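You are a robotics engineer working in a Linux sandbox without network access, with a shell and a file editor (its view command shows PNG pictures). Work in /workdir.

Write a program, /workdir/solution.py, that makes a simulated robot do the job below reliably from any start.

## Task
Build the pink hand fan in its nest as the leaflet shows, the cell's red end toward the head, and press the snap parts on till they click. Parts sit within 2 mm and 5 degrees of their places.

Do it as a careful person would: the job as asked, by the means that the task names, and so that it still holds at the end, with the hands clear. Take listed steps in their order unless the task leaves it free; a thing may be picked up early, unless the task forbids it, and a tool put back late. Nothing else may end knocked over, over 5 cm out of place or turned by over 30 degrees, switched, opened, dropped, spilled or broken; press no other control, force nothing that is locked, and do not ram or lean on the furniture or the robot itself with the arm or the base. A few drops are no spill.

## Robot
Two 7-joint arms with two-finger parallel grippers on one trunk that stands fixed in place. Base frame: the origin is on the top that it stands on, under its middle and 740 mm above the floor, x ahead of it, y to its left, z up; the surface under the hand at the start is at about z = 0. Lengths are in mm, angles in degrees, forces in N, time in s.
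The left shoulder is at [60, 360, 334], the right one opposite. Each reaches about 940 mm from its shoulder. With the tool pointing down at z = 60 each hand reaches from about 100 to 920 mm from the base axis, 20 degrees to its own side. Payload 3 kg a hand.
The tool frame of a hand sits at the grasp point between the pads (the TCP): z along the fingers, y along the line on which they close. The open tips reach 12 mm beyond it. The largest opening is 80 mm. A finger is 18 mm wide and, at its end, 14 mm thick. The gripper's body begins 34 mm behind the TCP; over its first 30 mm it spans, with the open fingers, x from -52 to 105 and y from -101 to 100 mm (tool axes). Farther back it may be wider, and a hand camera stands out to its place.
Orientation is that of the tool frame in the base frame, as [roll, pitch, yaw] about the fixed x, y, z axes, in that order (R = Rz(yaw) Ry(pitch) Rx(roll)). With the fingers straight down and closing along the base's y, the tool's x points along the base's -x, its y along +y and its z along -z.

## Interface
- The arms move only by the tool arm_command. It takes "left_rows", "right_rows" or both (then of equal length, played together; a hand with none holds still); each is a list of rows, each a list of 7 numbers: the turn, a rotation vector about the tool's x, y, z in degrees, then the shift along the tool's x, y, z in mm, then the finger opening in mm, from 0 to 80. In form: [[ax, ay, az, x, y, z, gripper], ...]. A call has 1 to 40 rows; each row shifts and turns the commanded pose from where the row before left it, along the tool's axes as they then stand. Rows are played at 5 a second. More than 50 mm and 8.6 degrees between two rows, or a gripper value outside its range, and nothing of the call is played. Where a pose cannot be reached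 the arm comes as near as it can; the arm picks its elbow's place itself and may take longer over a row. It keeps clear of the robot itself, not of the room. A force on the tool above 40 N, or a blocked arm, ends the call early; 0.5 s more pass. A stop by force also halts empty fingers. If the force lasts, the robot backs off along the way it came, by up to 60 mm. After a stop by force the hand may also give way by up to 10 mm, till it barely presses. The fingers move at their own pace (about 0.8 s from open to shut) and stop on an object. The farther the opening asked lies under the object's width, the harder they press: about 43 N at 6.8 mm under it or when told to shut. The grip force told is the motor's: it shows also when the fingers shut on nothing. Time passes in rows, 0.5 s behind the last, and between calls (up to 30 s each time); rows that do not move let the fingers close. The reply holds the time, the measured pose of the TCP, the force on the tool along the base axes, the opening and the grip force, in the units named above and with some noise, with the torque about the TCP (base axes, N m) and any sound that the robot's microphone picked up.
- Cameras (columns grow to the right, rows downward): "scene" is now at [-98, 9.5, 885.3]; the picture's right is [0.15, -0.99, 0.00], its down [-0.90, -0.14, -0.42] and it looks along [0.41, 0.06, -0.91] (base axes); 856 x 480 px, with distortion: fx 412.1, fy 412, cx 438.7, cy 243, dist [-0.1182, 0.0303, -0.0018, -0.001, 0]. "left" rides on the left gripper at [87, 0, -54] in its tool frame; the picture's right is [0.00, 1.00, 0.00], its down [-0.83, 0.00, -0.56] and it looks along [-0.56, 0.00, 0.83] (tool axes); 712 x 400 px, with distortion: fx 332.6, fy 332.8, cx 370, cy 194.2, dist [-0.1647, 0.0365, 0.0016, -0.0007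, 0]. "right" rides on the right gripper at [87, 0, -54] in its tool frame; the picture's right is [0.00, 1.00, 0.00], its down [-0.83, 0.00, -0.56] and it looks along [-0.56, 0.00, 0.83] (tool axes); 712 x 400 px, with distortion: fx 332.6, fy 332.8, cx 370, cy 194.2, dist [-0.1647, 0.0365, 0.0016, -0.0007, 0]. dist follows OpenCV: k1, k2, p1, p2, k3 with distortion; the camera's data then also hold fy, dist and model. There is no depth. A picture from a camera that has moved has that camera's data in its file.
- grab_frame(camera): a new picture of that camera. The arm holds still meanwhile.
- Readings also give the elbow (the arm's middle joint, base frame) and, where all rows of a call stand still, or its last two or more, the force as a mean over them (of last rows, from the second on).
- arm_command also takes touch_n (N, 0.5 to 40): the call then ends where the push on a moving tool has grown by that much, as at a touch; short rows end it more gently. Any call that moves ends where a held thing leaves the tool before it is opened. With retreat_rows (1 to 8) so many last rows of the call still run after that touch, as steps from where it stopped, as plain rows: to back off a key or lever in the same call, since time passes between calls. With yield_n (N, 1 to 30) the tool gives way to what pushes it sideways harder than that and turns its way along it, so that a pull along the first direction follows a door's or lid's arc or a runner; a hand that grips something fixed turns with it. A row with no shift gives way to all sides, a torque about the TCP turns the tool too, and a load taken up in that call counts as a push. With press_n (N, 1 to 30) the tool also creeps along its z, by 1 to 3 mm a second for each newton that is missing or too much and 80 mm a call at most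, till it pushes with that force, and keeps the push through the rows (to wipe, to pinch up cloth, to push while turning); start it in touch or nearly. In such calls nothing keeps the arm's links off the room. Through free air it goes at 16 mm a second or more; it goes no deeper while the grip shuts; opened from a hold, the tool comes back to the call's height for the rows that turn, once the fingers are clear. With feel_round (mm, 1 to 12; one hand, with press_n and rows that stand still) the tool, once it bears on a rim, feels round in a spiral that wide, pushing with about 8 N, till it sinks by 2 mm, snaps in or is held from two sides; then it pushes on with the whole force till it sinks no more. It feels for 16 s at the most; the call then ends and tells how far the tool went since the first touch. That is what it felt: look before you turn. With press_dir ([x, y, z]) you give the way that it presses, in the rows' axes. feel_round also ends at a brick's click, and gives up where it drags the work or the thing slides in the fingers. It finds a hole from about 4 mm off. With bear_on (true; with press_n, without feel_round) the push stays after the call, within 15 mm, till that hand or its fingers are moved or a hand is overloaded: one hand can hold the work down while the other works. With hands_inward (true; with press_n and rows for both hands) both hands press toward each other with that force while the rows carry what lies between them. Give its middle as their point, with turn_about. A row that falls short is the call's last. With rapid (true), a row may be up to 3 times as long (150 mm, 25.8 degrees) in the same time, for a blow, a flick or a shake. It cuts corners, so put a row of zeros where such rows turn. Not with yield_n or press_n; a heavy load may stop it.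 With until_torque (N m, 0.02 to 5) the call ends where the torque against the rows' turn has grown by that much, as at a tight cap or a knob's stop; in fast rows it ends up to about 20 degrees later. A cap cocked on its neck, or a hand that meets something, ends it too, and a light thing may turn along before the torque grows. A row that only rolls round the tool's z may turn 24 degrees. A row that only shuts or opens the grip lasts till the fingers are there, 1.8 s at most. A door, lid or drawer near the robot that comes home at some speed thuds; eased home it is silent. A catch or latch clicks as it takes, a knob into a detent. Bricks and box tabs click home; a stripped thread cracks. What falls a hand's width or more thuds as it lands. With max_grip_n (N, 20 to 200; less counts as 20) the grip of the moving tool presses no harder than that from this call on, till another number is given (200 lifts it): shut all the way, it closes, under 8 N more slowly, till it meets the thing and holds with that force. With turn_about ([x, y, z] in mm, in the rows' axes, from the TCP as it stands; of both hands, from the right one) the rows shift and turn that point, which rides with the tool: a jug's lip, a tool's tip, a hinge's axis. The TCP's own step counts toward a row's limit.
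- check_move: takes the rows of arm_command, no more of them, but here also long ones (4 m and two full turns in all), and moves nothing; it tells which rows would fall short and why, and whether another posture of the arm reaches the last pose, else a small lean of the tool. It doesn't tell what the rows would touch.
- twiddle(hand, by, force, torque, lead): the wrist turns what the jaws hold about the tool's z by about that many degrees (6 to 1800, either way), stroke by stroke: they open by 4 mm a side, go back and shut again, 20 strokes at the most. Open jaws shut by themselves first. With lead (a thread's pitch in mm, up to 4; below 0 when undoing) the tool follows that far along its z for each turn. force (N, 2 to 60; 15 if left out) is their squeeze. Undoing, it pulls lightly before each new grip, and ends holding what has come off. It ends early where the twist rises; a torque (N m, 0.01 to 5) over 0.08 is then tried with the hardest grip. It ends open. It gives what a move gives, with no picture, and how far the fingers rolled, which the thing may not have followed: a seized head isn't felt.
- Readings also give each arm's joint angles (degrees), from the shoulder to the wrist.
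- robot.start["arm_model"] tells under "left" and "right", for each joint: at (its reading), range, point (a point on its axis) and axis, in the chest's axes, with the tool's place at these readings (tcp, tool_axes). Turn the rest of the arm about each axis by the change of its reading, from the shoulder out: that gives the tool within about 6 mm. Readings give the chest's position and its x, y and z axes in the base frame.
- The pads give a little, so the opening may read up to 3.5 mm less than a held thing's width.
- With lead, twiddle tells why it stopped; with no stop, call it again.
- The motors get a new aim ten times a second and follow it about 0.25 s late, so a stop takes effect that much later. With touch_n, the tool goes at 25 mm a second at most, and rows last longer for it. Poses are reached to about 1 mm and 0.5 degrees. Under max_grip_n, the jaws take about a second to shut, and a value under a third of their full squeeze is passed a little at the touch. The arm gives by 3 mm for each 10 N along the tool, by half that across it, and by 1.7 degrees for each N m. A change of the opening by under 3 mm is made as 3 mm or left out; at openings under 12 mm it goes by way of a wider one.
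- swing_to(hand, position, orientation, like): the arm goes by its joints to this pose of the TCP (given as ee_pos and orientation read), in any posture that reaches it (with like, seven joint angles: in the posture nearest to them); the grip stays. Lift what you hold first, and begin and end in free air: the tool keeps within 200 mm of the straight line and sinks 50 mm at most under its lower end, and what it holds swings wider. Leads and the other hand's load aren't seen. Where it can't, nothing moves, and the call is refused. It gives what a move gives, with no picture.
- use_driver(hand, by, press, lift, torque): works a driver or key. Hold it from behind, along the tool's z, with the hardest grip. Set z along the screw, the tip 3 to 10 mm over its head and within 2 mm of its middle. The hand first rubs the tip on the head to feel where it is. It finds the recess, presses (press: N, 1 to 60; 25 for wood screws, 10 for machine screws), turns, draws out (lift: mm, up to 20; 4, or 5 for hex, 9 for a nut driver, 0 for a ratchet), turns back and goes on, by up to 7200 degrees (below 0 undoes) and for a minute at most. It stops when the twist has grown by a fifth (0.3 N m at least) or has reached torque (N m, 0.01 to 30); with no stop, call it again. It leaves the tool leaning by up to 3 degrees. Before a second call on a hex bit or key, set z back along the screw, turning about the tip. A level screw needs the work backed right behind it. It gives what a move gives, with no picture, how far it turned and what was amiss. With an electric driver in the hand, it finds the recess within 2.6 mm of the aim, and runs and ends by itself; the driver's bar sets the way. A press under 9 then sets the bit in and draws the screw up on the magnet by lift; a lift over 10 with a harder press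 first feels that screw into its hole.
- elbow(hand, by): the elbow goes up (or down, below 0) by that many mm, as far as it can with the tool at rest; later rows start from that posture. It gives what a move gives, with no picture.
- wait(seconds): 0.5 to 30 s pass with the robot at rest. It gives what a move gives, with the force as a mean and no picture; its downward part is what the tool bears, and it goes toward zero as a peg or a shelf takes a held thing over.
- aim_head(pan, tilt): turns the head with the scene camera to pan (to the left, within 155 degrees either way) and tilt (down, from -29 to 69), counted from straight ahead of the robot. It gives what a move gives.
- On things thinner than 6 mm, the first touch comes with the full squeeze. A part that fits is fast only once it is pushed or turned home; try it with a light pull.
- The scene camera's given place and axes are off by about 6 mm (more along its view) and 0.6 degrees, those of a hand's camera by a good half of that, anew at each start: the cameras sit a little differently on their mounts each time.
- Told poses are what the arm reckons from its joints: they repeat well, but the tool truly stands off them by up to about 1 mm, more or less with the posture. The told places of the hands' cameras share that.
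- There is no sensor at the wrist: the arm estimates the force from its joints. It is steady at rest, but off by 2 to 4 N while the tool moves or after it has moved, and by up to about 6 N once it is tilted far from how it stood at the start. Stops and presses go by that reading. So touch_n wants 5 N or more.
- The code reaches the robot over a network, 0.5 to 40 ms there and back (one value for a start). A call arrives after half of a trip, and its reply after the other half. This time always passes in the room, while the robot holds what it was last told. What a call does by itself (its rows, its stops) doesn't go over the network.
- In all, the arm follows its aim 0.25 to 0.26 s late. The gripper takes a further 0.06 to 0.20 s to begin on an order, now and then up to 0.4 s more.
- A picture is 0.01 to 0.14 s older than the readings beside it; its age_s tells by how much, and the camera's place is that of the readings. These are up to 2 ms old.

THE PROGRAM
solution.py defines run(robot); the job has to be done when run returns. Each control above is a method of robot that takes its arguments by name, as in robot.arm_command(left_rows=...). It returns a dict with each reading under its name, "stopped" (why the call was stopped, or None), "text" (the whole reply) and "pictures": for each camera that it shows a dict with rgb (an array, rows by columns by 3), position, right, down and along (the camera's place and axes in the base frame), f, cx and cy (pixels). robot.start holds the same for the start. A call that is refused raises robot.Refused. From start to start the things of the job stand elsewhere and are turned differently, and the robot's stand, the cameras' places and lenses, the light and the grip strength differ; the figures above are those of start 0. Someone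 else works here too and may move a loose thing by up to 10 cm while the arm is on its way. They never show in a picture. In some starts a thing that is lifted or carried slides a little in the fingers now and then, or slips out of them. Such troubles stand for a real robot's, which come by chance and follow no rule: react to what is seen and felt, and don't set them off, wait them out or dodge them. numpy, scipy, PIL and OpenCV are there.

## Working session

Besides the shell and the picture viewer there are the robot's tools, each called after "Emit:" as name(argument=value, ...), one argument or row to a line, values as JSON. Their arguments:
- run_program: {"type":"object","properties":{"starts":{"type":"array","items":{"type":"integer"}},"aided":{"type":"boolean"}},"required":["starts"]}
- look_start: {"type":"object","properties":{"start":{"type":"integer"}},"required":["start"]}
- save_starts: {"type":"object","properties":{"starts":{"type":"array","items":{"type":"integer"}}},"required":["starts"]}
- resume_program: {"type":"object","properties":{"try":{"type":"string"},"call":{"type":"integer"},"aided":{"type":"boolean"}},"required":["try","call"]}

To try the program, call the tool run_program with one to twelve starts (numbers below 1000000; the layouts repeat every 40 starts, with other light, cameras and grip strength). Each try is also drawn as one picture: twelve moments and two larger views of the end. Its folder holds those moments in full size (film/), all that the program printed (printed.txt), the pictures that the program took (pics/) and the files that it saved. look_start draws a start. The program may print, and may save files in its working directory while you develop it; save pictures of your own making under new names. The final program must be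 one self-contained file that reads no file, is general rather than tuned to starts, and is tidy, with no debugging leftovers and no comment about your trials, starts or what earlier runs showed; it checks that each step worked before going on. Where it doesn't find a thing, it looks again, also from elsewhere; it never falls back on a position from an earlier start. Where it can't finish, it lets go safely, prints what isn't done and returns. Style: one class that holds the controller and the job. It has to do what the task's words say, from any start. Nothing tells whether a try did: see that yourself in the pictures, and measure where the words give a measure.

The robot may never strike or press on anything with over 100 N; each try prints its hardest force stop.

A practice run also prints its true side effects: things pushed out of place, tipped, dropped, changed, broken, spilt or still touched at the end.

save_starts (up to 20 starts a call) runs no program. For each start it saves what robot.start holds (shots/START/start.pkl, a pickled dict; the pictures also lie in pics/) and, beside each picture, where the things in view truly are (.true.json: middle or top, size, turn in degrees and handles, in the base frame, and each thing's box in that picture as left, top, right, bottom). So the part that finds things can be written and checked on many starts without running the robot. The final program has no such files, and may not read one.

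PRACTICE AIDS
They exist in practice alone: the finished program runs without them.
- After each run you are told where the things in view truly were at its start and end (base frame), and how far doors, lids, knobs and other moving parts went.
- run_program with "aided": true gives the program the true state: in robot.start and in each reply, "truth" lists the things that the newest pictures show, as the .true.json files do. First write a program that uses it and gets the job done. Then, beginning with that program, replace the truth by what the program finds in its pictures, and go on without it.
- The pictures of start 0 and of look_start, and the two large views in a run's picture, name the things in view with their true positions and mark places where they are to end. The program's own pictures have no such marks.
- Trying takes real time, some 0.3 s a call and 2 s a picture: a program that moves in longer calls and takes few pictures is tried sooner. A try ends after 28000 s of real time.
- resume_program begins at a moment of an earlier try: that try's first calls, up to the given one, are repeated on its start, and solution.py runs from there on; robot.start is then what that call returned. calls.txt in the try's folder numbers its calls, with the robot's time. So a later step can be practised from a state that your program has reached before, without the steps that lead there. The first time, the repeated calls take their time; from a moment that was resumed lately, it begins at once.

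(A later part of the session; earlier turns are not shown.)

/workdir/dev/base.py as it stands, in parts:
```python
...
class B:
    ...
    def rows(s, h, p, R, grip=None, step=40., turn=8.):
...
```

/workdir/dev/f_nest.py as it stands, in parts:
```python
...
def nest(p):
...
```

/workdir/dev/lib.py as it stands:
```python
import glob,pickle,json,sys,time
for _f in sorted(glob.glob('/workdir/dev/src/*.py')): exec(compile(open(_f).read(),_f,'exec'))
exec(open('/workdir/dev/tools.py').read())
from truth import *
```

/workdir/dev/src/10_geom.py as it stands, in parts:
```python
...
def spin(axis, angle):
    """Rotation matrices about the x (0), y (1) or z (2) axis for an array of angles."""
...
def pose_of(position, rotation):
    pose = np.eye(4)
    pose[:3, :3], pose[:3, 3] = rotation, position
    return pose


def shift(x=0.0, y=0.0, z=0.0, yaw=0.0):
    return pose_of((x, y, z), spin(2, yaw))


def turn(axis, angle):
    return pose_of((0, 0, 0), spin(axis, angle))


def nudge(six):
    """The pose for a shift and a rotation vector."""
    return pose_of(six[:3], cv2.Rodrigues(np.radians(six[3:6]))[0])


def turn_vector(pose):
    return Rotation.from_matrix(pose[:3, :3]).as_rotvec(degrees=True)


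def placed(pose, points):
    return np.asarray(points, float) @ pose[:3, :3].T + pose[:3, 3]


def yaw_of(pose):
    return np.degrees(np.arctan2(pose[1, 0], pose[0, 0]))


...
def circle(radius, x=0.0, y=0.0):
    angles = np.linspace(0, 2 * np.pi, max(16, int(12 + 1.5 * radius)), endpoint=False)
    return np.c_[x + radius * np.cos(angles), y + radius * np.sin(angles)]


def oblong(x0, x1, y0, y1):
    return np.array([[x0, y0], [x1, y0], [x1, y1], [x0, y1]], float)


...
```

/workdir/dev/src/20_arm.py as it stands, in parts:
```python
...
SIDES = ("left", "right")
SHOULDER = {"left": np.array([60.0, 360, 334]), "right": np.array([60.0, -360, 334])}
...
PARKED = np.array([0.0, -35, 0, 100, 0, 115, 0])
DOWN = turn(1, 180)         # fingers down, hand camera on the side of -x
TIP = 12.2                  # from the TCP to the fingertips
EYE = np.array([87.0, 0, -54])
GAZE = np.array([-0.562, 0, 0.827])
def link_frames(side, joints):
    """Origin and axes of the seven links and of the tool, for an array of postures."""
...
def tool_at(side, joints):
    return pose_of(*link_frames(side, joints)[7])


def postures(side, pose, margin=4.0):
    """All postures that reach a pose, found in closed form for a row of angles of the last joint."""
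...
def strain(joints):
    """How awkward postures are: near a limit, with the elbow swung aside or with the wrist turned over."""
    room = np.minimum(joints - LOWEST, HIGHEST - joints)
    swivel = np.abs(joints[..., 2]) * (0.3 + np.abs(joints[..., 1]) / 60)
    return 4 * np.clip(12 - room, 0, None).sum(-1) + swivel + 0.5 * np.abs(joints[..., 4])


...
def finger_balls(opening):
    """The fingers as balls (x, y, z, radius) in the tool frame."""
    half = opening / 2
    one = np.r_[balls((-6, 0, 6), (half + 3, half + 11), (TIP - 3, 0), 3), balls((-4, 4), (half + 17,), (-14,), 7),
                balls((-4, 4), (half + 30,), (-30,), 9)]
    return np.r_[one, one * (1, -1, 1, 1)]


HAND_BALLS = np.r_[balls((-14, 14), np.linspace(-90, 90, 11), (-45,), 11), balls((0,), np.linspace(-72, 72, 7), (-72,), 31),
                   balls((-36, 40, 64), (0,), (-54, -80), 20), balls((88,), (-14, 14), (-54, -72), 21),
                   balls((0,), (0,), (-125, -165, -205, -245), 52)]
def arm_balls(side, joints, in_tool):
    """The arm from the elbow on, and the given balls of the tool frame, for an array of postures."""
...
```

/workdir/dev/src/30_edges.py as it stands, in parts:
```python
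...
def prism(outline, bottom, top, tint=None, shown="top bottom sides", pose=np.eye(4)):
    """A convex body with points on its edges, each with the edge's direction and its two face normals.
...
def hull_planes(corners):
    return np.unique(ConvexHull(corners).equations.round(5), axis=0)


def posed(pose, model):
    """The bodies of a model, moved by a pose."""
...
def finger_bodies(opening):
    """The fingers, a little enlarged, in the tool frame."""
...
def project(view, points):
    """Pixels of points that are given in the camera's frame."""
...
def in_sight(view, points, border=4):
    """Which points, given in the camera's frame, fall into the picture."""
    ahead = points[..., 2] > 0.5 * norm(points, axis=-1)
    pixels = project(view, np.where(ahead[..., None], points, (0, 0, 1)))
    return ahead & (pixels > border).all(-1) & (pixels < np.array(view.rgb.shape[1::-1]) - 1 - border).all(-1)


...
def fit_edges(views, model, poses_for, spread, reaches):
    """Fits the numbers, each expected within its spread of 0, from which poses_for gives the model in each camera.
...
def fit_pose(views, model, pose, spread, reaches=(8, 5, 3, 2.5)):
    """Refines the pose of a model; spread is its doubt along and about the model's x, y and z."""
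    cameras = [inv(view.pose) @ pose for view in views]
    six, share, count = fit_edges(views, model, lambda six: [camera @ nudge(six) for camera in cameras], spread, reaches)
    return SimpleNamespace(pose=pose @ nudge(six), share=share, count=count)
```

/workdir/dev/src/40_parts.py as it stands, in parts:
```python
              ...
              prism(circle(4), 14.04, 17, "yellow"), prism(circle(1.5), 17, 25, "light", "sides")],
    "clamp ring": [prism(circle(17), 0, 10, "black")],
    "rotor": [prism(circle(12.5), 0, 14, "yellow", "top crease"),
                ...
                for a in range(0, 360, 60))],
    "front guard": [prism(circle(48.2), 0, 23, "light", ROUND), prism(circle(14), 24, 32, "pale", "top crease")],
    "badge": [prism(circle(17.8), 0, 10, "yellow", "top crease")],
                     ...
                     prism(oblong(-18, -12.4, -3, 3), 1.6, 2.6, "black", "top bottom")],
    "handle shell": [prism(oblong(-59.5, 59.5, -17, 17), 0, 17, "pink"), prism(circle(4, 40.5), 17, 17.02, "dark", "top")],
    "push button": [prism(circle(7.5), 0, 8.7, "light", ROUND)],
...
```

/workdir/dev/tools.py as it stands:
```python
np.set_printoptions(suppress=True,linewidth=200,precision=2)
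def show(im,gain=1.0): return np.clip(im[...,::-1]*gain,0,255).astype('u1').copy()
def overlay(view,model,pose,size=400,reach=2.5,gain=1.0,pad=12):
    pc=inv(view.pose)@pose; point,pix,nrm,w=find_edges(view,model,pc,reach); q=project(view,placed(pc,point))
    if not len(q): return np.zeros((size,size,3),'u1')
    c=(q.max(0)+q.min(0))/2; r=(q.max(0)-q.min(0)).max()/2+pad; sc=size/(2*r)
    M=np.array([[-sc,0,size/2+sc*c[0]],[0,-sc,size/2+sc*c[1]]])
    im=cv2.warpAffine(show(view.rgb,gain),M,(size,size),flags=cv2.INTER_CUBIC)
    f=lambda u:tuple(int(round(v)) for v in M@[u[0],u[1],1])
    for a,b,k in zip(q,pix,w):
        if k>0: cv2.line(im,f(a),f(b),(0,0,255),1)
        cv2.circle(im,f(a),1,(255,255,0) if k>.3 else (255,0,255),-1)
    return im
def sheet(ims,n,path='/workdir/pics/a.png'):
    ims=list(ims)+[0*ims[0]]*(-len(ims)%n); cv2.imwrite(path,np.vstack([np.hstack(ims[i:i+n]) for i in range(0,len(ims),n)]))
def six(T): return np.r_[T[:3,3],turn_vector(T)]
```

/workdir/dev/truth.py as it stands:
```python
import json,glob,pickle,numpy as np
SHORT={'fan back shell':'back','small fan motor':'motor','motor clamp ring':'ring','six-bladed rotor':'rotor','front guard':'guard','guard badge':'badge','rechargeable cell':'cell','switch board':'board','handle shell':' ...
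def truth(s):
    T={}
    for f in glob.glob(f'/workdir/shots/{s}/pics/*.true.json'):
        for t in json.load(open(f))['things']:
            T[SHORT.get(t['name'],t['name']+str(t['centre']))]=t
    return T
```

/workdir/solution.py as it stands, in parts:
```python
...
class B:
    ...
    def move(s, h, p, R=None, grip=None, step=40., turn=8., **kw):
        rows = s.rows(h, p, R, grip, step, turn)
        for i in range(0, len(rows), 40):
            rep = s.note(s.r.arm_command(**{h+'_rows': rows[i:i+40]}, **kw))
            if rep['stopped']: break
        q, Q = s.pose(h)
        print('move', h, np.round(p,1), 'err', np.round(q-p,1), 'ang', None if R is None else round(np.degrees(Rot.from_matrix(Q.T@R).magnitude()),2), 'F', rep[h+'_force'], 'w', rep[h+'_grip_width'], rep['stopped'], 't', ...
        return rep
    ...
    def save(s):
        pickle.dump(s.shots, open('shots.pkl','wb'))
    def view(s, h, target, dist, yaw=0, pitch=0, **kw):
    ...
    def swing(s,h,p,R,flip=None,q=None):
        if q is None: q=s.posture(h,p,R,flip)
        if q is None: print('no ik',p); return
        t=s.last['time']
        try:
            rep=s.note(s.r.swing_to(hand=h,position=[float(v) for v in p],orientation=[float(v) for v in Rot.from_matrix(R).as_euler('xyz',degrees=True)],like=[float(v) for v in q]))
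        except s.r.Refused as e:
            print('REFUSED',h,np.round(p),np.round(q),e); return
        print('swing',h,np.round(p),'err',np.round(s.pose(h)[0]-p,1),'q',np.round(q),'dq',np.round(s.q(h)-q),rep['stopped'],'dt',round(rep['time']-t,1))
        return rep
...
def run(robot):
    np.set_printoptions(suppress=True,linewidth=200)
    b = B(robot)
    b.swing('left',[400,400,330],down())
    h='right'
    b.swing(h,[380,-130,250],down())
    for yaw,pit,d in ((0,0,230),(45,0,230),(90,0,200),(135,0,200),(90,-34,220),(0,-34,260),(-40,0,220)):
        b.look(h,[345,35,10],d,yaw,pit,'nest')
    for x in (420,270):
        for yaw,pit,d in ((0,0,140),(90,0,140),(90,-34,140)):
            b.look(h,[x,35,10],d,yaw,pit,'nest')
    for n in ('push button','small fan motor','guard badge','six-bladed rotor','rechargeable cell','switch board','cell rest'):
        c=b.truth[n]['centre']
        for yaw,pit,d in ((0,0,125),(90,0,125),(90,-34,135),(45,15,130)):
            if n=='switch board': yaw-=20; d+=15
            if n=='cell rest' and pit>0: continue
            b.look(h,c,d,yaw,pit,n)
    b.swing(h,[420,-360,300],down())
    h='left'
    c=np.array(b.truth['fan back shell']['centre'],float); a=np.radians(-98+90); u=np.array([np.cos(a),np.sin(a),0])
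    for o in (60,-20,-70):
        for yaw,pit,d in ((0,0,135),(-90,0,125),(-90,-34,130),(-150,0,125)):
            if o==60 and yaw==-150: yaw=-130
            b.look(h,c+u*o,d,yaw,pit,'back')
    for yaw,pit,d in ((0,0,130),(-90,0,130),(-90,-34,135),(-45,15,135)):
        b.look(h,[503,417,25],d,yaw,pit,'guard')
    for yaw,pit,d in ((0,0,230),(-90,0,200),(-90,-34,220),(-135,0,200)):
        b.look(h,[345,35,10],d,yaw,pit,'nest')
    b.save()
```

View /workdir/pics/a.png

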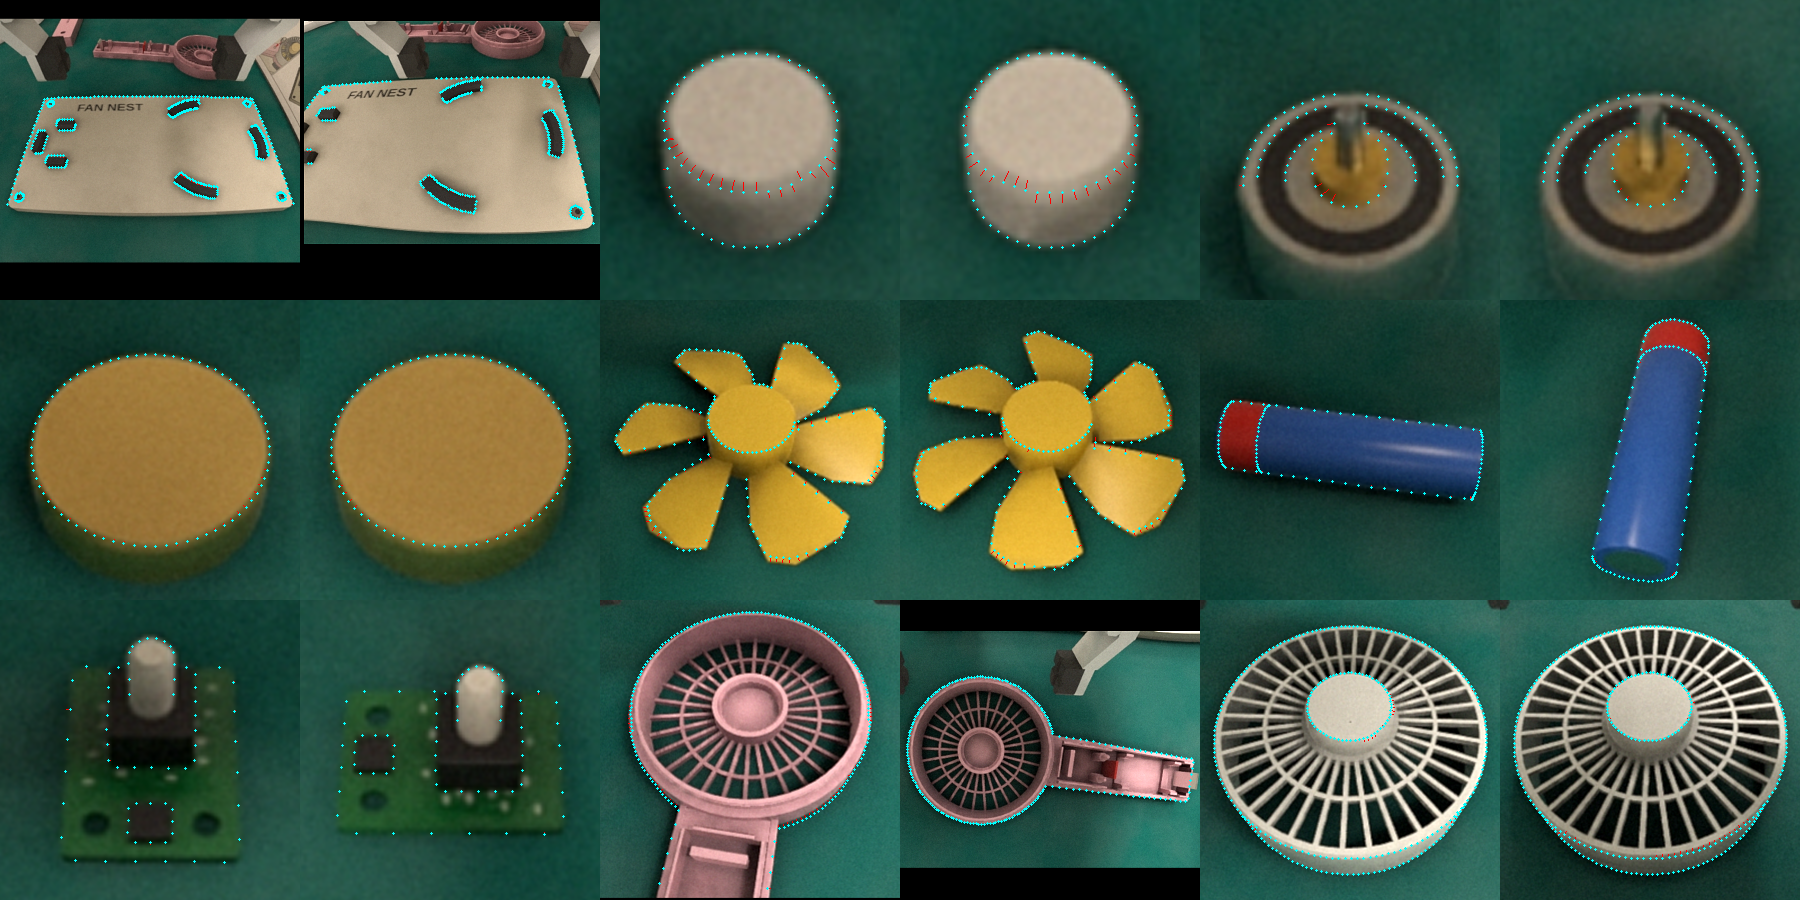

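```bash
cd /workdir/dev/src
cat >> 20_arm.py <<'E'

def clearance(centres, radii, bodies):
    """The gap from each ball to the nearest of some convex bodies, up to 40 mm."""
    gap = np.full(centres.shape[:-1], 40.0)
    reach = np.broadcast_to(radii, gap.shape)
    for body in bodies:
        near = centres[..., 2] - reach < body.corners[:, 2].max() + 40
        distance = (centres[near] @ body.planes[:, :3].T + body.planes[:, 3]).max(1)
        gap[near] = np.minimum(gap[near], distance - reach[near])
    return gap


def way_stations(side, start, goal):
    """Postures through which an arm may go from one to another: raised ones on the way, and drawn-in ones."""
    stations, ends = [], [tool_at(side, start)[:3, 3], tool_at(side, goal)[:3, 3]]
    for share in (0, 0.25, 0.5, 0.75, 1):
        between = start + share * (goal - start)
        for rise in (0, 40, 100, 220):
            position = ends[0] + share * (ends[1] - ends[0]) + (0, 0, rise)
            found = postures(side, pose_of(position, tool_at(side, between)[:3, :3]))
            if len(found):
                stations.append(found[np.abs(found - between).sum(1).argmin()])
    shapes = [PARKED, PARKED + (0, 0, 0, 25, 0, -35, 0)]
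    for radius, height in ((330, 130), (360, 240), (400, 380), (520, 150), (520, 380)):
        found = postures(side, shift(*SHOULDER[side][:2]) @ shift(radius, 0, height) @ DOWN)
        shapes.append(found[strain(found).argmin()])
    for shape in shapes:
        for q1 in (start[0] + start[2], goal[0] + goal[2], (start[0] + start[2] + goal[0] + goal[2]) / 2, 0):
            stations += [np.r_[np.clip(q1, -150, 150), shape[1:6], q7] for q7 in (start[6], goal[6])]
    return np.array(stations)

E
cat > 60_class.py <<'E'

# ---------------------------------------------------------------- the controller and the job

class FanBuilder:
    """Drives the two arms and builds the fan."""

    def __init__(self, robot):
        self.robot = robot
        self.state = dict(robot.start)
        self.opening = {side: 80.0 for side in SIDES}
        self.mount = {camera: np.eye(4) for camera in ("scene", *SIDES)}
        self.gains = {}
        self.calibrated = set()
        self.nest = None            # pose of the nest
        self.room = []              # bodies that stay where they are
        self.clutter = None         # distance from each map cell to anything that is not known to be flat
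        self.places = {}            # pose of each part that lies loose
        self.built = []             # names of the parts that sit in the fan
        self.held = None            # side, name and pose in the tool of the part in a hand

    # ------------------------------------------------------------ readings and short moves

    def call(self, control, **arguments):
        reply = getattr(self.robot, control)(**arguments)
        self.state.update(reply)
        return reply

    def tool(self, side):
        rotation = Rotation.from_euler("xyz", self.state[side + "_orientation"], degrees=True)
        return pose_of(self.state[side + "_ee_pos"], rotation.as_matrix())

    def joints(self, side):
        return np.array(self.state[side + "_joint angles"], float)

    def force(self, side):
        return np.array(self.state[side + "_force"], float)

    def rows_to(self, side, goal, step):
        """Rows that lead straight from the measured pose to a goal, step mm at a time."""
        way = inv(self.tool(side)) @ goal
        rotation = turn_vector(way)
        count = int(np.clip(np.ceil(max(norm(way[:3, 3]) / step, norm(rotation) / 6)), 1, 38))
        return [[*(rotation / count).tolist(), *(way[:3, 3] @ nudge(np.r_[0, 0, 0, rotation * i / count])[:3, :3]
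                                                 / count).tolist(), self.opening[side]] for i in range(count)]

    def glide(self, side, goal, step=20.0, **options):
        return self.call("arm_command", **{side + "_rows": self.rows_to(side, goal, step)}, **options)

    def can_glide(self, side, goal):
        return "fall short" not in self.robot.check_move(**{side + "_rows": self.rows_to(side, goal, 20.0)})["text"]

    def set_fingers(self, side, opening):
        self.opening[side] = float(opening)
        return self.call("arm_command", **{side + "_rows": [[0, 0, 0, 0, 0, 0, self.opening[side]]]})

    # ------------------------------------------------------------ long moves

    def tool_balls(self, side):
        """The hand, its fingers and what it holds, as balls in the tool frame."""
        if not self.held or self.held.side != side:
            return np.r_[HAND_BALLS, finger_balls(self.opening[side])]
        corners = np.concatenate([body.corners[::3] for body in posed(self.held.pose, MODELS[self.held.name])])
        fingers = finger_balls(self.state[side + "_grip_width"])
        return np.r_[HAND_BALLS, fingers, np.c_[corners, np.ones(len(corners))]]

    def obstacles(self, without=None):
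        bodies = self.room + (posed(self.nest, NEST) + self.fan_model() if self.nest is not None else [])
        return bodies + [body for name, pose in self.places.items() if name != without
                         for body in posed(pose, MODELS[name])]

    def gaps(self, centres, radii, bodies):
        """The gap from each ball to the bodies and to what stands, unknown, on the table."""
        gap = clearance(centres, radii, bodies)
        if self.clutter is not None:
            row, column = map_cells(centres)
            gap = np.minimum(gap, np.hypot(self.clutter[row, column], np.maximum(centres[..., 2] - CLUTTER, 0)) - radii)
        return gap

    def posture_for(self, side, poses, bodies, in_tool):
        """The easiest clear posture for the first pose from which rows reach the others, and its cost."""
        found = postures(side, poses[0], 3)
        cost = strain(found) + 0.15 * np.abs(found - self.joints(side)).sum(1)
        for pose in poses[1:]:
            others = postures(side, pose, 3)
            if not len(found) or not len(others):
                return None, np.inf
            apart = cdist(found, others)
            cost += np.where(apart.min(1) < 35, 0.5 * strain(others[apart.argmin(1)]), np.inf)
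        order = np.argsort(cost)[:40]
        clear = self.gaps(*arm_balls(side, found[order], in_tool), bodies).min(1, initial=40) > 8
        order = order[clear & np.isfinite(cost[order])]
        return (found[order[0]], cost[order[0]]) if len(order) else (None, np.inf)

    def swing_is_clear(self, side, start, goal, bodies, in_tool):
        """Whether the joints can go evenly from one posture to another without the arm meeting anything."""
        share = np.linspace(0, 1, 5 + int(np.abs(goal - start).max() / 2.5))[:, None]
        path = start + share * (goal - start)
        tcp, axes = link_frames(side, path)[7]
        if norm(tcp - tcp[0] - share * (tcp[-1] - tcp[0]), axis=1).max() > 170:
            return False
        if tcp[:, 2].min() < min(tcp[0, 2], tcp[-1, 2]) - 35 or (self.held and axes[:, 2, 2].max() > -0.65):
            return False
        centres, radii = arm_balls(side, path, in_tool)
        gap = np.minimum(self.gaps(centres, radii, bodies), centres[..., 2] - radii).min(1)
        near_ends = np.minimum(gap[0] + 0.1 * norm(tcp - tcp[0], axis=1), gap[-1] + 0.1 * norm(tcp - tcp[-1], axis=1))
        return (gap > np.minimum(18, near_ends - 3)).all()

    def route(self, side, goal, refused):
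        """The quickest row of clear swings to a posture, or None."""
        start, bodies, in_tool = self.joints(side), self.obstacles(), self.tool_balls(side)
        stations = way_stations(side, start, goal)
        stations = stations[self.gaps(*arm_balls(side, stations, in_tool), bodies).min(1) > 18]
        nodes = np.r_[[start, goal], stations]
        cost = 40 + cdist(nodes, nodes)
        if self.held:
            cost += 0.5 * link_frames(side, nodes)[7][0][:, 2]
        for first, second in refused:
            cost[np.ix_(norm(nodes - first, axis=1) < 8, norm(nodes - second, axis=1) < 8)] = np.inf
        checked = set()
        for _ in range(800):
            before = dijkstra(cost, indices=0, return_predecessors=True)[1]
            if before[1] < 0:
                break
            path = [1]
            while path[0]:
                path.insert(0, before[path[0]])
            for leg in zip(path, path[1:]):
                if leg not in checked and not self.swing_is_clear(side, *nodes[list(leg)], bodies, in_tool):
                    cost[leg] = np.inf
                    break
                checked.add(leg)
            else:
                return nodes[path[1:]]
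        return None

    def travel(self, side, goal):
        """Takes an arm to a posture and tells whether it got there."""
        refused = []
        for _ in range(6):
            path = self.route(side, goal, refused)
            if path is None:
                return False
            for station in path:
                pose = tool_at(side, station)
                angles = Rotation.from_matrix(pose[:3, :3]).as_euler("xyz", degrees=True)
                try:
                    reply = self.call("swing_to", hand=side, position=pose[:3, 3].tolist(),
                                      orientation=angles.tolist(), like=station.tolist())
                except self.robot.Refused:
                    refused.append((self.joints(side), station))
                    break
                if reply["stopped"]:
                    return False
            else:
                return True
        return False

    def park(self, side):
        """Folds an arm up, out of the other's way and out of the scene camera's view."""
        return np.abs(self.joints(side) - PARKED).max() < 12 or self.travel(side, PARKED)

    def take_turn(self, side):
        """Parks the other arm."""
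        if not self.park(SIDES[1 - SIDES.index(side)]):
            raise RuntimeError("an arm finds no way to its parking place")

    # ------------------------------------------------------------ pictures

    def snap(self, camera):
        """Takes a picture and returns it as a view: its camera's pose and lens, and what covers part of it."""
        if camera in SIDES:
            self.call("wait", seconds=0.5)
        picture = self.call("grab_frame", camera=camera)["pictures"][camera]
        axes = Rotation.from_matrix(np.transpose([picture["right"], picture["down"], picture["along"]])).as_matrix()
        view = SimpleNamespace(camera=camera, pose=pose_of(picture["position"], axes) @ self.mount[camera], covers=[],
                               rgb=(picture["rgb"] * self.gains.get(camera, 1.3)).astype(np.float32),
                               focal=np.array([picture["f"], picture["fy"]]), dist=picture["dist"],
                               centre=np.array([picture["cx"], picture["cy"]]))
        if camera in SIDES:
            view.covers = posed(inv(view.pose) @ self.tool(camera), finger_bodies(self.state[camera + "_grip_width"]))
        return view

E
cat > 70_calib.py <<'E'
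class FanBuilder(FanBuilder):  #JOIN
    def view_from(self, side, point, distance, yaws, pitch=0.0):
        """Aims a hand's camera at a point from the easiest of some directions and returns its view, or None."""
        bodies, in_tool, options = self.obstacles(), self.tool_balls(side), []
        for yaw in yaws:
            pose = shift(*point, yaw) @ DOWN @ turn(1, pitch) @ shift(*-(EYE + distance * GAZE))
            options.append(self.posture_for(side, [pose], bodies, in_tool))
        for posture, _ in sorted(options, key=lambda option: option[1])[:3]:
            if posture is not None and self.travel(side, posture):
                return self.snap(side)
        return None

    def calibrate(self, side):
        """Finds how a hand's camera sits on its mount from views of the nest from several sides."""
        self.take_turn(side)
        middle, views = placed(self.nest, (-50, 0, PLATE)), []
        for yaw, distance in ((-90, 160), (0, 230), (0, 150), (90, 160), (170, 170)):
            view = self.view_from(side, middle, distance, [yaw] if yaw < 120 else [180, 150, -150, 130, -130])
            views += [view] if view else []
        cameras = [inv(view.pose) @ self.nest for view in views]
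        model = NEST + self.fan_model()

        def poses_for(numbers):
            return [inv(nudge(numbers[:6])) @ camera @ nudge(numbers[6:12]) @ shift(*offset)
                    for camera, offset in zip(cameras, numbers[12:].reshape(-1, 3))]

        spread = np.r_[5, 5, 5, 0.5, 0.5, 0.5, 8, 8, 0.1, 0.03, 0.03, 2, np.full(3 * len(views), 0.06)]
        numbers, share, _ = fit_edges(views, model, poses_for, spread, (24, 16, 10, 6, 4, 3, 2.5, 2.5))
        if len(views) < 3 or share < 0.5:
            raise RuntimeError(f"the {side} camera could not be calibrated on the nest")
        self.mount[side] = self.mount[side] @ nudge(numbers[:6])
        self.nest = self.nest @ nudge(numbers[6:12])
        self.calibrated.add(side)

    def fan_model(self):
        return []
E
cat > 50_maps.py <<'E'
CLUTTER = 70.0
def map_cells(p): pass
E
cd /workdir; cat > dev/build.py <<'E'
import glob,sys,re
src=''.join(open(f).read() for f in sorted(glob.glob('/workdir/dev/src/*.py')))
src=re.sub(r'class FanBuilder\(FanBuilder\):  #JOIN\n','',src)
for extra in sys.argv[1:]: src+='\n\n'+open('/workdir/dev/'+extra).read()
open('/workdir/solution.py','w').write(src)
compile(src,'solution.py','exec'); print(len(src.splitlines()),'lines')
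E
cat > dev/x1.py <<'E'
import pickle,time
np.set_printoptions(suppress=True,linewidth=200,precision=2)
def six(T): return np.r_[T[:3,3],turn_vector(T)]
TN={'fan back shell':'back shell','small fan motor':'motor','motor clamp ring':'clamp ring','six-bladed rotor':'rotor','front guard':'front guard','guard badge':'badge','rechargeable cell':'cell','switch board':'switch board','handle shell':'handle shell','push button':'push button','hand fan leaflet':'leaflet','cell rest':'rest'}
# name: grip x, tip z, width, round, centre x, seat x, seat z guess
G={'back shell':(-66,1.5,34.3,0,-60,0,0),'motor':(0,7,24,1,0,0,2.5),'clamp ring':(0,2,34,1,0,0,8),'rotor':(0,8.3,25,1,0,0,18),'front guard':(0,24.8,28,1,0,0,14),'badge':(0,2,36,1,0,0,38),
   'cell':(0,6.5,18,0,0,-125.5,4),'switch board':(0,3,12,0,-4,-68,14),'handle shell':(0,4,34,0,0,-108.5,10),'push button':(0,2,15,1,0,-68,27)}
class X(FanBuilder):
    def __init__(s,robot):
        super().__init__(robot); s.shots=[]; s.truth={}; s.note(robot.start); s.tag=''
    def note(s,r):
        for t in r.get('truth') or []: s.truth[TN.get(t['name'],t['name'])]=t
    def call(s,c,**a):
        r=super().call(c,**a); s.note(r)
        if c=='swing_to' and (r['stopped'] or np.abs(s.joints(a['hand'])-a['like']).max()>6): print('  swing',a['hand'],np.round(a['position']),np.round(a['like']),np.round(s.joints(a['hand'])-a['like']),r['stopped'])
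        if 'sound' in r['text'] or 'click' in r['text'] or 'thud' in r['text']: print('  SOUND',{k:v for k,v in r.items() if k not in s.robot.start},r['text'][-200:].replace('\n','|'))
        return r
    def snap(s,cam):
        v=super().snap(cam); d=dict(vars(v)); d['rgb']=s.state['pictures'][cam]['rgb']; d['tag']=s.tag; d['mount']=s.mount[cam]
        if cam in SIDES: d['tool']=s.tool(cam); d['w']=s.state[cam+'_grip_width']
        d['truth']=dict(s.truth); s.shots.append(d); return v
    def route(s,side,goal,refused):
        t=time.process_time(); p=super().route(side,goal,refused); print('  route',side,None if p is None else len(p),len(refused),round(time.process_time()-t,1)); return p
    def job(s):
        s.snap('scene'); T=s.truth
        L=T['leaflet']; lp=shift(*L['centre'][:2],0,L['yaw']+90)
        c=placed(lp,[[x,y,z] for y in(-212,212) for x,z in((-98,0),(98,0),(-5,268),(5,268))])
        s.room=[SimpleNamespace(corners=c,planes=hull_planes(c)),prism(oblong(L['centre'][0]+100,1200,-1500,1500),0,1200)]
        s.room+=[prism(oblong(-150,70,-30,30),0,95),prism(circle(55),0,48),prism(oblong(-150,22,-22,22),0,900)]+[prism(circle(90,50,y),0,400) for y in(360,-360)]
        s.room.append(prism(oblong(-50,50,-50,50),0,18,pose=shift(*T['rest']['centre'][:2])))
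        s.nest=shift(T['rest']['centre'][0]+125,T['rest']['centre'][1]+160)
        for n,g in G.items():
            if n in T: s.places[n]=shift(*T[n]['centre'][:2],0,T[n]['yaw']+90)@shift(-g[4])
        for side in SIDES: print('park',s.park(side))
        s.tag='scene'; v=s.snap('scene'); f=fit_pose([v],NEST,s.nest,[15,15,.1,.01,.01,3],(8,6,4,3,2.5)); print('nest',six(s.nest),six(f.pose),f.share); s.nest=f.pose
        for side in SIDES:
            s.tag='nest'; s.calibrate(side); print('calib',side,six(s.mount[side]),six(s.nest),s.state['time'])
        for n,(gx,tz,w,rnd,cx,sx,sz) in G.items():
            print('=====',n); part=s.places[n]; seat=s.nest@shift(sx,0,PLATE+sz); opts=[]
            for side in SIDES:
                for yaw in (range(0,360,30) if rnd else (0,180)):
                    g=shift(gx,0,tz+TIP,yaw)@DOWN; tb=np.r_[HAND_BALLS,finger_balls(w+16)]
                    q,c=s.posture_for(side,[shift(z=50)@part@g,part@g],s.obstacles(),tb)
                    gap=clearance(placed(part@g,tb[:,:3]),tb[:,3],s.obstacles(n)).min()
                    gp=shift(gx,0,tz+TIP,0 if rnd else yaw)@DOWN
                    q2,c2=s.posture_for(side,[shift(z=50)@seat@gp,seat@gp],s.obstacles(),tb)
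                    if gap>2 and c+c2<1e9: opts.append((c+c2-3*min(gap,10),side,g,gp,q,q2,yaw))
            c,side,g,gp,q,q2,yaw=min(opts,key=lambda o:o[0]); print(side,yaw,round(c),np.round(q),np.round(q2))
            s.take_turn(side); s.set_fingers(side,w+16); s.travel(side,q); s.tag='hover '+n; v=s.snap(side)
            f=fit_pose([v],MODELS[n],part,[5,5,.02,.01,.01,.01 if rnd and n!='rotor' else 5],(12,8,5,3,2.5)); print('fit',six(inv(part)@f.pose),round(f.share,2),f.count); part=f.pose
            for dz in (12,3,0): s.glide(side,shift(z=dz)@part@g)
            print('at',six(inv(part@g)@s.tool(side)))
            s.set_fingers(side,0); print('grip',s.state[side+'_grip_width'],s.state[side+'_finger_force'],s.force(side))
            s.held=SimpleNamespace(side=side,name=n,pose=inv(s.tool(side))@part); del s.places[n]
            s.glide(side,shift(z=50)@s.tool(side)); s.tag='held '+n; v=s.snap(side)
            f=fit_pose([v],MODELS[n],s.tool(side)@inv(g),[2,2,.3,1,1,.01 if rnd and n!='rotor' else 2]); print('held',six(g@inv(s.tool(side))@f.pose),round(f.share,2),f.count)
            s.travel(side,q2); s.tag='over '+n; v=s.snap(side); v.covers+=posed(inv(v.pose)@s.tool(side)@inv(g),MODELS[n])
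            f=fit_pose([v],NEST+posed(shift(z=PLATE),[SimpleNamespace(**{**vars(b),'tint':None}) for b in MODELS['back shell']] if n!='back shell' else []),s.nest,[2,2,.5,.02,.02,1]); print('nestfit',six(inv(s.nest)@f.pose),round(f.share,2),f.count)
            seat=f.pose@shift(sx,0,PLATE+sz); goal=seat@gp
            def st(t): print('  ',t,'d',six(inv(goal@DOWN)@s.tool(side)@DOWN)[[0,1,2,5]],'z',round(s.tool(side)[2,3]-tz-TIP-PLATE-f.pose[2,3],2),'F',s.force(side),'w',s.state[side+'_grip_width'],(s.state['stopped'] or '')[:40])
            for dz in (30,22,17): s.glide(side,shift(z=dz)@goal)
            st('pre'); f0=s.force(side)[2]
            s.glide(side,shift(z=-8)@goal,1.5,touch_n=6); st('touch')
            for k in range(24):
                s.call('arm_command',**{side+'_rows':[[0,0,0,0,0,1,0]]}); st('push')
                if s.force(side)[2]-f0>(12 if n in('back shell','motor','cell','switch board') else 28): break
            s.call('arm_command',**{side+'_rows':[[0,0,0,0,0,-max(0,s.force(side)[2]-f0)/3.6,0]]}); st('ease')
            s.set_fingers(side,w+8); s.glide(side,shift(z=50)@goal); s.held=None; s.tag='placed '+n; s.snap(side); print('truth',s.truth[n]['centre'],s.truth[n]['foot_top_z'],s.truth[n]['tilt'],s.truth[n]['yaw'],'seat',seat[:3,3])
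            s.room+=posed(seat,MODELS[n])
            if n in('cell',):
                s.set_fingers(side,0); s.glide(side,shift(z=8)@goal,1.5,touch_n=6); st('tip touch')
                for k in range(14):
                    s.call('arm_command',**{side+'_rows':[[0,0,0,0,0,1,0]]}); st('push')
                    if s.force(side)[2]-f0>25: break
                s.glide(side,shift(z=56)@goal); s.tag='pressed '+n; s.snap(side)
        s.park(side)
def run(robot):
    x=X(robot)
    try: x.job()
    finally: pickle.dump(x.shots,open('shots.pkl','wb'))
E
python dev/build.py x1.py
```

```text
706 lines
```

Emit:
run_program(
  starts=[38],
  aided=true,
)

```text
start 38: the program crashed; ended at 25 s after 20 calls; force stops 0; side effects: none; picture: runs/008_start38/film.png
truly, at the start (base frame, mm): fan back shell middle [355.0, 163.0, 10.0], turned 103.0 degrees; small fan motor middle [203.0, -200.0, 13.0], turned 156.0 degrees; switch board middle [264.0, -143.0, 10.0], turned -100.0 degrees; motor clamp ring middle [260.0, -328.0, 5.0], turned -120.0 degrees; six-bladed rotor middle [368.0, -355.0, 7.0], turned 131.0 degrees; front guard middle [486.0, 397.0, 16.0], turned 175.0 degrees; guard badge middle [177.0, 103.0, 5.0], turned -90.0 degrees; rechargeable cell middle [411.0, -108.0, 9.0], turned 64.0 degrees; handle shell middle [281.0, 334.0, 9.0], turned 7.0 degrees; push button middle [476.0, -184.0, 5.0], turned 92.0 degrees; hand fan leaflet middle [620.0, 22.0, 133.0], turned -90.0 degrees; cell rest middle [339.0, -146.0, 9.0], turned -74.0 degrees; unfinished fan middle [381.0, -463.0, 34.0], turned -93.0 degrees
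truly, at the end (base frame, mm): fan back shell middle [355.0, 163.0, 10.0], turned 103.0 degrees; small fan motor middle [203.0, -200.0, 13.0], turned 156.0 degrees; switch board middle [264.0, -143.0, 10.0], turned -100.0 degrees; motor clamp ring middle [260.0, -328.0, 5.0], turned -120.0 degrees; six-bladed rotor middle [368.0, -355.0, 7.0], turned 131.0 degrees; front guard middle [486.0, 397.0, 16.0], turned 175.0 degrees; guard badge middle [177.0, 103.0, 5.0], turned -90.0 degrees; rechargeable cell middle [411.0, -108.0, 9.0], turned 64.0 degrees; handle shell middle [281.0, 334.0, 9.0], turned 7.0 degrees; push button middle [476.0, -184.0, 5.0], turned 92.0 degrees; hand fan leaflet middle [620.0, 22.0, 133.0], turned -90.0 degrees; cell rest middle [339.0, -146.0, 9.0], turned -74.0 degrees
  route left 1 0 0.0
park True
  route right 1 0 0.0
park True
nest [464.  14.   0.   0.   0.   0.] [469.18  27.07   0.03   0.     0.     0.16] 0.29836829836829837
  route left 2 0 0.0
  route left 1 0 0.0
  route left 1 0 0.0
  route left 1 0 0.0
  route left 1 0 0.0
Traceback (most recent call last):
  File "solution.py", line 705, in run
    try: x.job()
         ~~~~~^^
  File "solution.py", line 663, in job
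    s.tag='nest'; s.calibrate(side); print('calib',side,six(s.mount[side]),six(s.nest),s.state['time'])
                  ~~~~~~~~~~~^^^^^^
  File "solution.py", line 618, in calibrate
    raise RuntimeError(f"the {side} camera could not be calibrated on the nest")
RuntimeError: the left camera could not be calibrated on the nest
```

```bash
cd /workdir; cat > dev/src/50_maps.py <<'E'

# ---------------------------------------------------------------- maps of the table

CELL = 2.0                              # side of a map cell
MAP_CORNER = np.array([-160.0, -800.0])
MAP_SHAPE = (500, 940)                  # cells along x and along y
CLUTTER = 70.0                          # how tall anything is taken to be that is neither bare mat nor a known thing


def map_cells(points):
    cells = np.clip(((points[..., :2] - MAP_CORNER) / CELL).round().astype(int), 0, np.array(MAP_SHAPE) - 1)
    return cells[..., 0], cells[..., 1]


def map_points(height):
    cells = np.indices(MAP_SHAPE).transpose(1, 2, 0)
    return np.dstack([MAP_CORNER + CELL * cells, np.full(MAP_SHAPE, height)])


def fill(canvas, corners, value):
    """Paints the convex hull of some corners, given as columns and rows."""
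    hull = cv2.convexHull((np.asarray(corners) * 16).round().astype(np.int32))
    cv2.fillConvexPoly(canvas, hull, value, cv2.LINE_8, 4)


def top_view(view, points):
    """The colours that a view shows at some points, and which of them it sees."""
    free = np.ones(view.rgb.shape[:2], np.uint8)
    for body in view.covers:
        fill(free, project(view, body.corners), 0)
    points = placed(inv(view.pose), points)
    seen = in_sight(view, points, 1)
    pixels = project(view, np.where(seen[..., None], points, (0, 0, 1))).astype(np.float32)
    return cv2.remap(view.rgb, pixels, None, cv2.INTER_LINEAR), seen & (cv2.remap(free, pixels, None, 0) > 0)


def is_mat(colours):
    red, green, blue = np.moveaxis(colours, -1, 0)
    return (red < 0.68 * green) & (blue > 0.66 * green) & (blue < 1.2 * green)


def find_nest(view):
    """The pose of the nest: an oblong of its size that is not mat, with mat all round it. None if it isn't seen."""
    colours, seen = top_view(view, map_points(PLATE))
    other = np.where(is_mat(colours), -1, 1).astype(np.float32) * seen
    offsets, best = CELL * (np.indices((161, 161)).transpose(1, 2, 0) - 80), (0, None)
    for yaw in range(-90, 90, 5):
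        inset = ((128, 68) - np.abs(offsets @ spin(2, yaw)[:2, :2])).min(-1)
        inside, around = inset > 0, (inset <= 0) & (inset > -12)
        score = cv2.filter2D(other, -1, inside / inside.sum() - around / around.sum(), borderType=cv2.BORDER_CONSTANT)
        if score.max() > best[0]:
            best = score.max(), shift(*MAP_CORNER + CELL * np.array(np.unravel_index(score.argmax(), MAP_SHAPE)), 0, yaw)
    if best[0] < 1.3:
        return None
    fits = [fit_pose([view], NEST, best[1] @ shift(yaw=yaw) @ shift(60), [5, 5, 1, 0.1, 0.1, 3], (5, 3, 2.5, 2))
            for yaw in (0, 180)]
    fit = max(fits, key=lambda fit: fit.count)
    return shift(*fit.pose[:2, 3], 0, yaw_of(fit.pose)) if fit.share > 0.5 else None

E
cat >> dev/tools.py <<'E'
def startview(s,cam='scene',gain=1.3):
    d=pickle.load(open(f'/workdir/shots/{s}/start.pkl','rb')); p=d['pictures'][cam]
    R=Rotation.from_matrix(np.array([p['right'],p['down'],p['along']]).T).as_matrix()
    v=SimpleNamespace(camera=cam,pose=pose_of(p['position'],R),rgb=p['rgb'].astype('f4')*gain,focal=np.array([p['f'],p['fy']]),centre=np.array([p['cx'],p['cy']]),dist=p['dist'],covers=[])
    if cam!='scene': v.covers=posed(inv(v.pose)@pose_of(d[cam+'_ee_pos'],Rotation.from_euler('xyz',d[cam+'_orientation'],degrees=True).as_matrix()),finger_bodies(80))
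    return v
def upright(im): return np.ascontiguousarray(im[::-1,::-1])
E
cat > dev/t_nest.py <<'E'
import sys; sys.path.insert(0,'/workdir/dev')
from lib import *
N={}
for s in range(40):
    v=startview(s); t=time.time(); n=find_nest(v); T=truth(s)
    if n is None: print(s,None); continue
    N[s]=n
    P=placed(n,[[x,y,10] for x in range(-170,50,8) for y in range(-55,40,8)]); c,_=top_view(v,P[None]); plate=np.median(c[0],0)
    c,seen=top_view(v,map_points(0)); m=is_mat(c)&seen; mat=np.median(c[m],0); pts=map_points(0)[cv2.erode(m.astype('u1'),np.ones((9,9)))>0]
    L=T['leaflet']; fans=[t['centre'] for k,t in T.items() if k.startswith('unf')]
    print(s,six(n)[[0,1,5]],'plate',plate.round(),'mat/plate',mat/plate,'leaf',(np.array(L['centre'])-n[:3,3])[:2].round(),L['yaw']+90,'matmax',pts[:,0].max()+8,pts[:,1].max()+8,'fan',round(max(f[1] for f in fans)-n[1,3]) if fans else None)
pickle.dump(N,open('dev/nests.pkl','wb')); print(time.time()-t)
E
python dev/t_nest.py
```

```text
0 [350.11  88.68   0.03] plate [170. 168. 151.] mat/plate [0.15 0.46 0.47] leaf [210. -42.] 1.0 matmax 668.0 698.0 fan -502
1 None
2 [408.08  33.4   -0.18] plate [148. 148. 137.] mat/plate [0.14 0.46 0.47] leaf [211. -12.] -1.0 matmax 730.0 638.0 fan -496
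3 [425.39  21.32   0.12] plate [164. 163. 147.] mat/plate [0.14 0.46 0.47] leaf [185.  33.] 2.0 matmax 772.0 630.0 fan -484
4 [314.09  20.88   0.3 ] plate [166. 174. 168.] mat/plate [0.15 0.46 0.47] leaf [205.   9.] 0.0 matmax 648.0 622.0 fan -484
5 None
6 None
7 [409.38 -81.61   0.08] plate [190. 184. 172.] mat/plate [0.15 0.44 0.45] leaf [214.  22.] 0.0 matmax 734.0 520.0 fan -481
8 [422.62 -75.54   0.16] plate [190. 181. 160.] mat/plate [0.14 0.44 0.45] leaf [204.   6.] 0.0 matmax 750.0 526.0 fan -487
9 [423.09  22.39  -0.94] plate [174. 175. 159.] mat/plate [0.15 0.45 0.47] leaf [204.   8.] 0.0 matmax 760.0 636.0 fan -485
10 [379.24  90.51   0.56] plate [176. 165. 142.] mat/plate [0.15 0.45 0.46] leaf [177. -21.] 2.0 matmax 710.0 704.0 fan -504
11 [415.39  39.04   0.3 ] plate [170. 170. 153.] mat/plate [0.14 0.46 0.47] leaf [198.  -9.] -2.0 matmax 746.0 646.0 fan -502
12 [412.48 -83.38  -0.03] plate [223. 208. 176.] mat/plate [0.14 0.42 0.42] leaf [215.  13.] 0.0 matmax 740.0 524.0 fan -480
13 [416.42  39.82   0.66] plate [148. 140. 122.] mat/plate [0.15 0.48 0.48] leaf [192.  -9.] 3.0 matmax 756.0 654.0 fan None
14 None
15 [406.94  34.17   0.02] plate [224. 209. 189.] mat/plate [0.17 0.49 0.49] leaf [200.   6.] 4.0 matmax 722.0 634.0 fan -497
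16 [409.19 -64.41   0.37] plate [194. 183. 168.] mat/plate [0.14 0.43 0.44] leaf [218.  -6.] 0.0 matmax 730.0 538.0 fan -499
17 [374.26  73.71  -0.05] plate [155. 150. 128.] mat/plate [0.16 0.49 0.5 ] leaf [183.   3.] 2.0 matmax 708.0 682.0 fan -487
18 None
19 None
20 [360.17 -11.43   0.16] plate [175. 172. 153.] mat/plate [0.14 0.44 0.46] leaf [217.  -9.] 0.0 matmax 686.0 596.0 fan -502
21 [410.38 337.85   0.18] plate [176. 176. 163.] mat/plate [0.13 0.42 0.43] leaf [208.  13.] 1.0 matmax 730.0 944.0 fan -501
22 None
23 [403.73  80.33   0.31] plate [171. 162. 139.] mat/plate [0.15 0.45 0.46] leaf [191. -34.] -1.0 matmax 734.0 680.0 fan -493
24 [417.56 128.64  -0.03] plate [223. 213. 179.] mat/plate [0.16 0.46 0.46] leaf [205. -13.] 0.0 matmax 746.0 734.0 fan -492
25 [410.77  28.05   0.43] plate [160. 143. 123.] mat/plate [0.16 0.47 0.48] leaf [189.  17.] -3.0 matmax 736.0 630.0 fan -491
26 [409.86 -56.82   0.06] plate [220. 207. 183.] mat/plate [0.15 0.44 0.45] leaf [207.  55.] 2.0 matmax 726.0 546.0 fan -506
27 None
28 None
29 [403.59  40.22   0.09] plate [210. 203. 182.] mat/plate [0.16 0.47 0.48] leaf [223. -10.] 0.0 matmax 738.0 658.0 fan -503
30 [429.99 136.42   0.02] plate [186. 188. 174.] mat/plate [0.15 0.46 0.47] leaf [187. -47.] 2.0 matmax 768.0 754.0 fan None
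31 [414.21  34.16   0.09] plate [165. 169. 154.] mat/plate [0.14 0.45 0.45] leaf [213.  -4.] 0.0 matmax 732.0 634.0 fan -497
32 [373.07 -15.78   0.24] plate [147. 147. 139.] mat/plate [0.15 0.47 0.49] leaf [177.  55.] -1.0 matmax 700.0 588.0 fan -497
33 [412.14 -70.49  -0.41] plate [159. 152. 132.] mat/plate [0.14 0.45 0.46] leaf [215.   0.] 0.0 matmax 742.0 540.0 fan -493
34 [396.15  36.2   -0.06] plate [178. 170. 159.] mat/plate [0.16 0.48 0.48] leaf [231.  -6.] 0.0 matmax 710.0 640.0 fan -499
35 [429.63  31.03   0.55] plate [186. 173. 150.] mat/plate [0.14 0.44 0.45] leaf [163.   8.] 1.0 matmax 772.0 642.0 fan -494
36 [405.66 -15.21   0.29] plate [164. 167. 154.] mat/plate [0.14 0.44 0.45] leaf [209. -62.] 0.0 matmax 736.0 592.0 fan -498
37 [408.71  20.85  -0.08] plate [214. 207. 180.] mat/plate [0.15 0.45 0.45] leaf [211.   3.] 0.0 matmax 732.0 626.0 fan -484
38 None
39 [351.57 -20.88  -0.27] plate [221. 209. 190.] mat/plate [0.16 0.44 0.45] leaf [225.   1.] 0.0 matmax 680.0 590.0 fan -492
1.335219144821167
```

```bash
cd /workdir; cat > dev/t.py <<'E'
import sys; sys.path.insert(0,'/workdir/dev')
from lib import *
import lib
ims=[]; of=lib.fit_pose
def fp(views,m,p,sp,r):
    f=of(views,m,p,sp,r); print(s,six(p)[[0,1,5]],six(f.pose)[[0,1,2,5]],round(f.share,2),f.count)
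    if abs(yaw_of(p))<45: ims.append(overlay(views[0],m,f.pose,450))
    return f
lib.fit_pose=fp
for s in (1,5,6,14,18,22,27,38):
    find_nest(startview(s))
sheet(ims,4)
E
python dev/t.py
```

```text
Traceback (most recent call last):
  File "/workdir/dev/t.py", line 12, in <module>
    sheet(ims,4)
    ~~~~~^^^^^^^
  File "<string>", line 15, in sheet
IndexError: list index out of range
```

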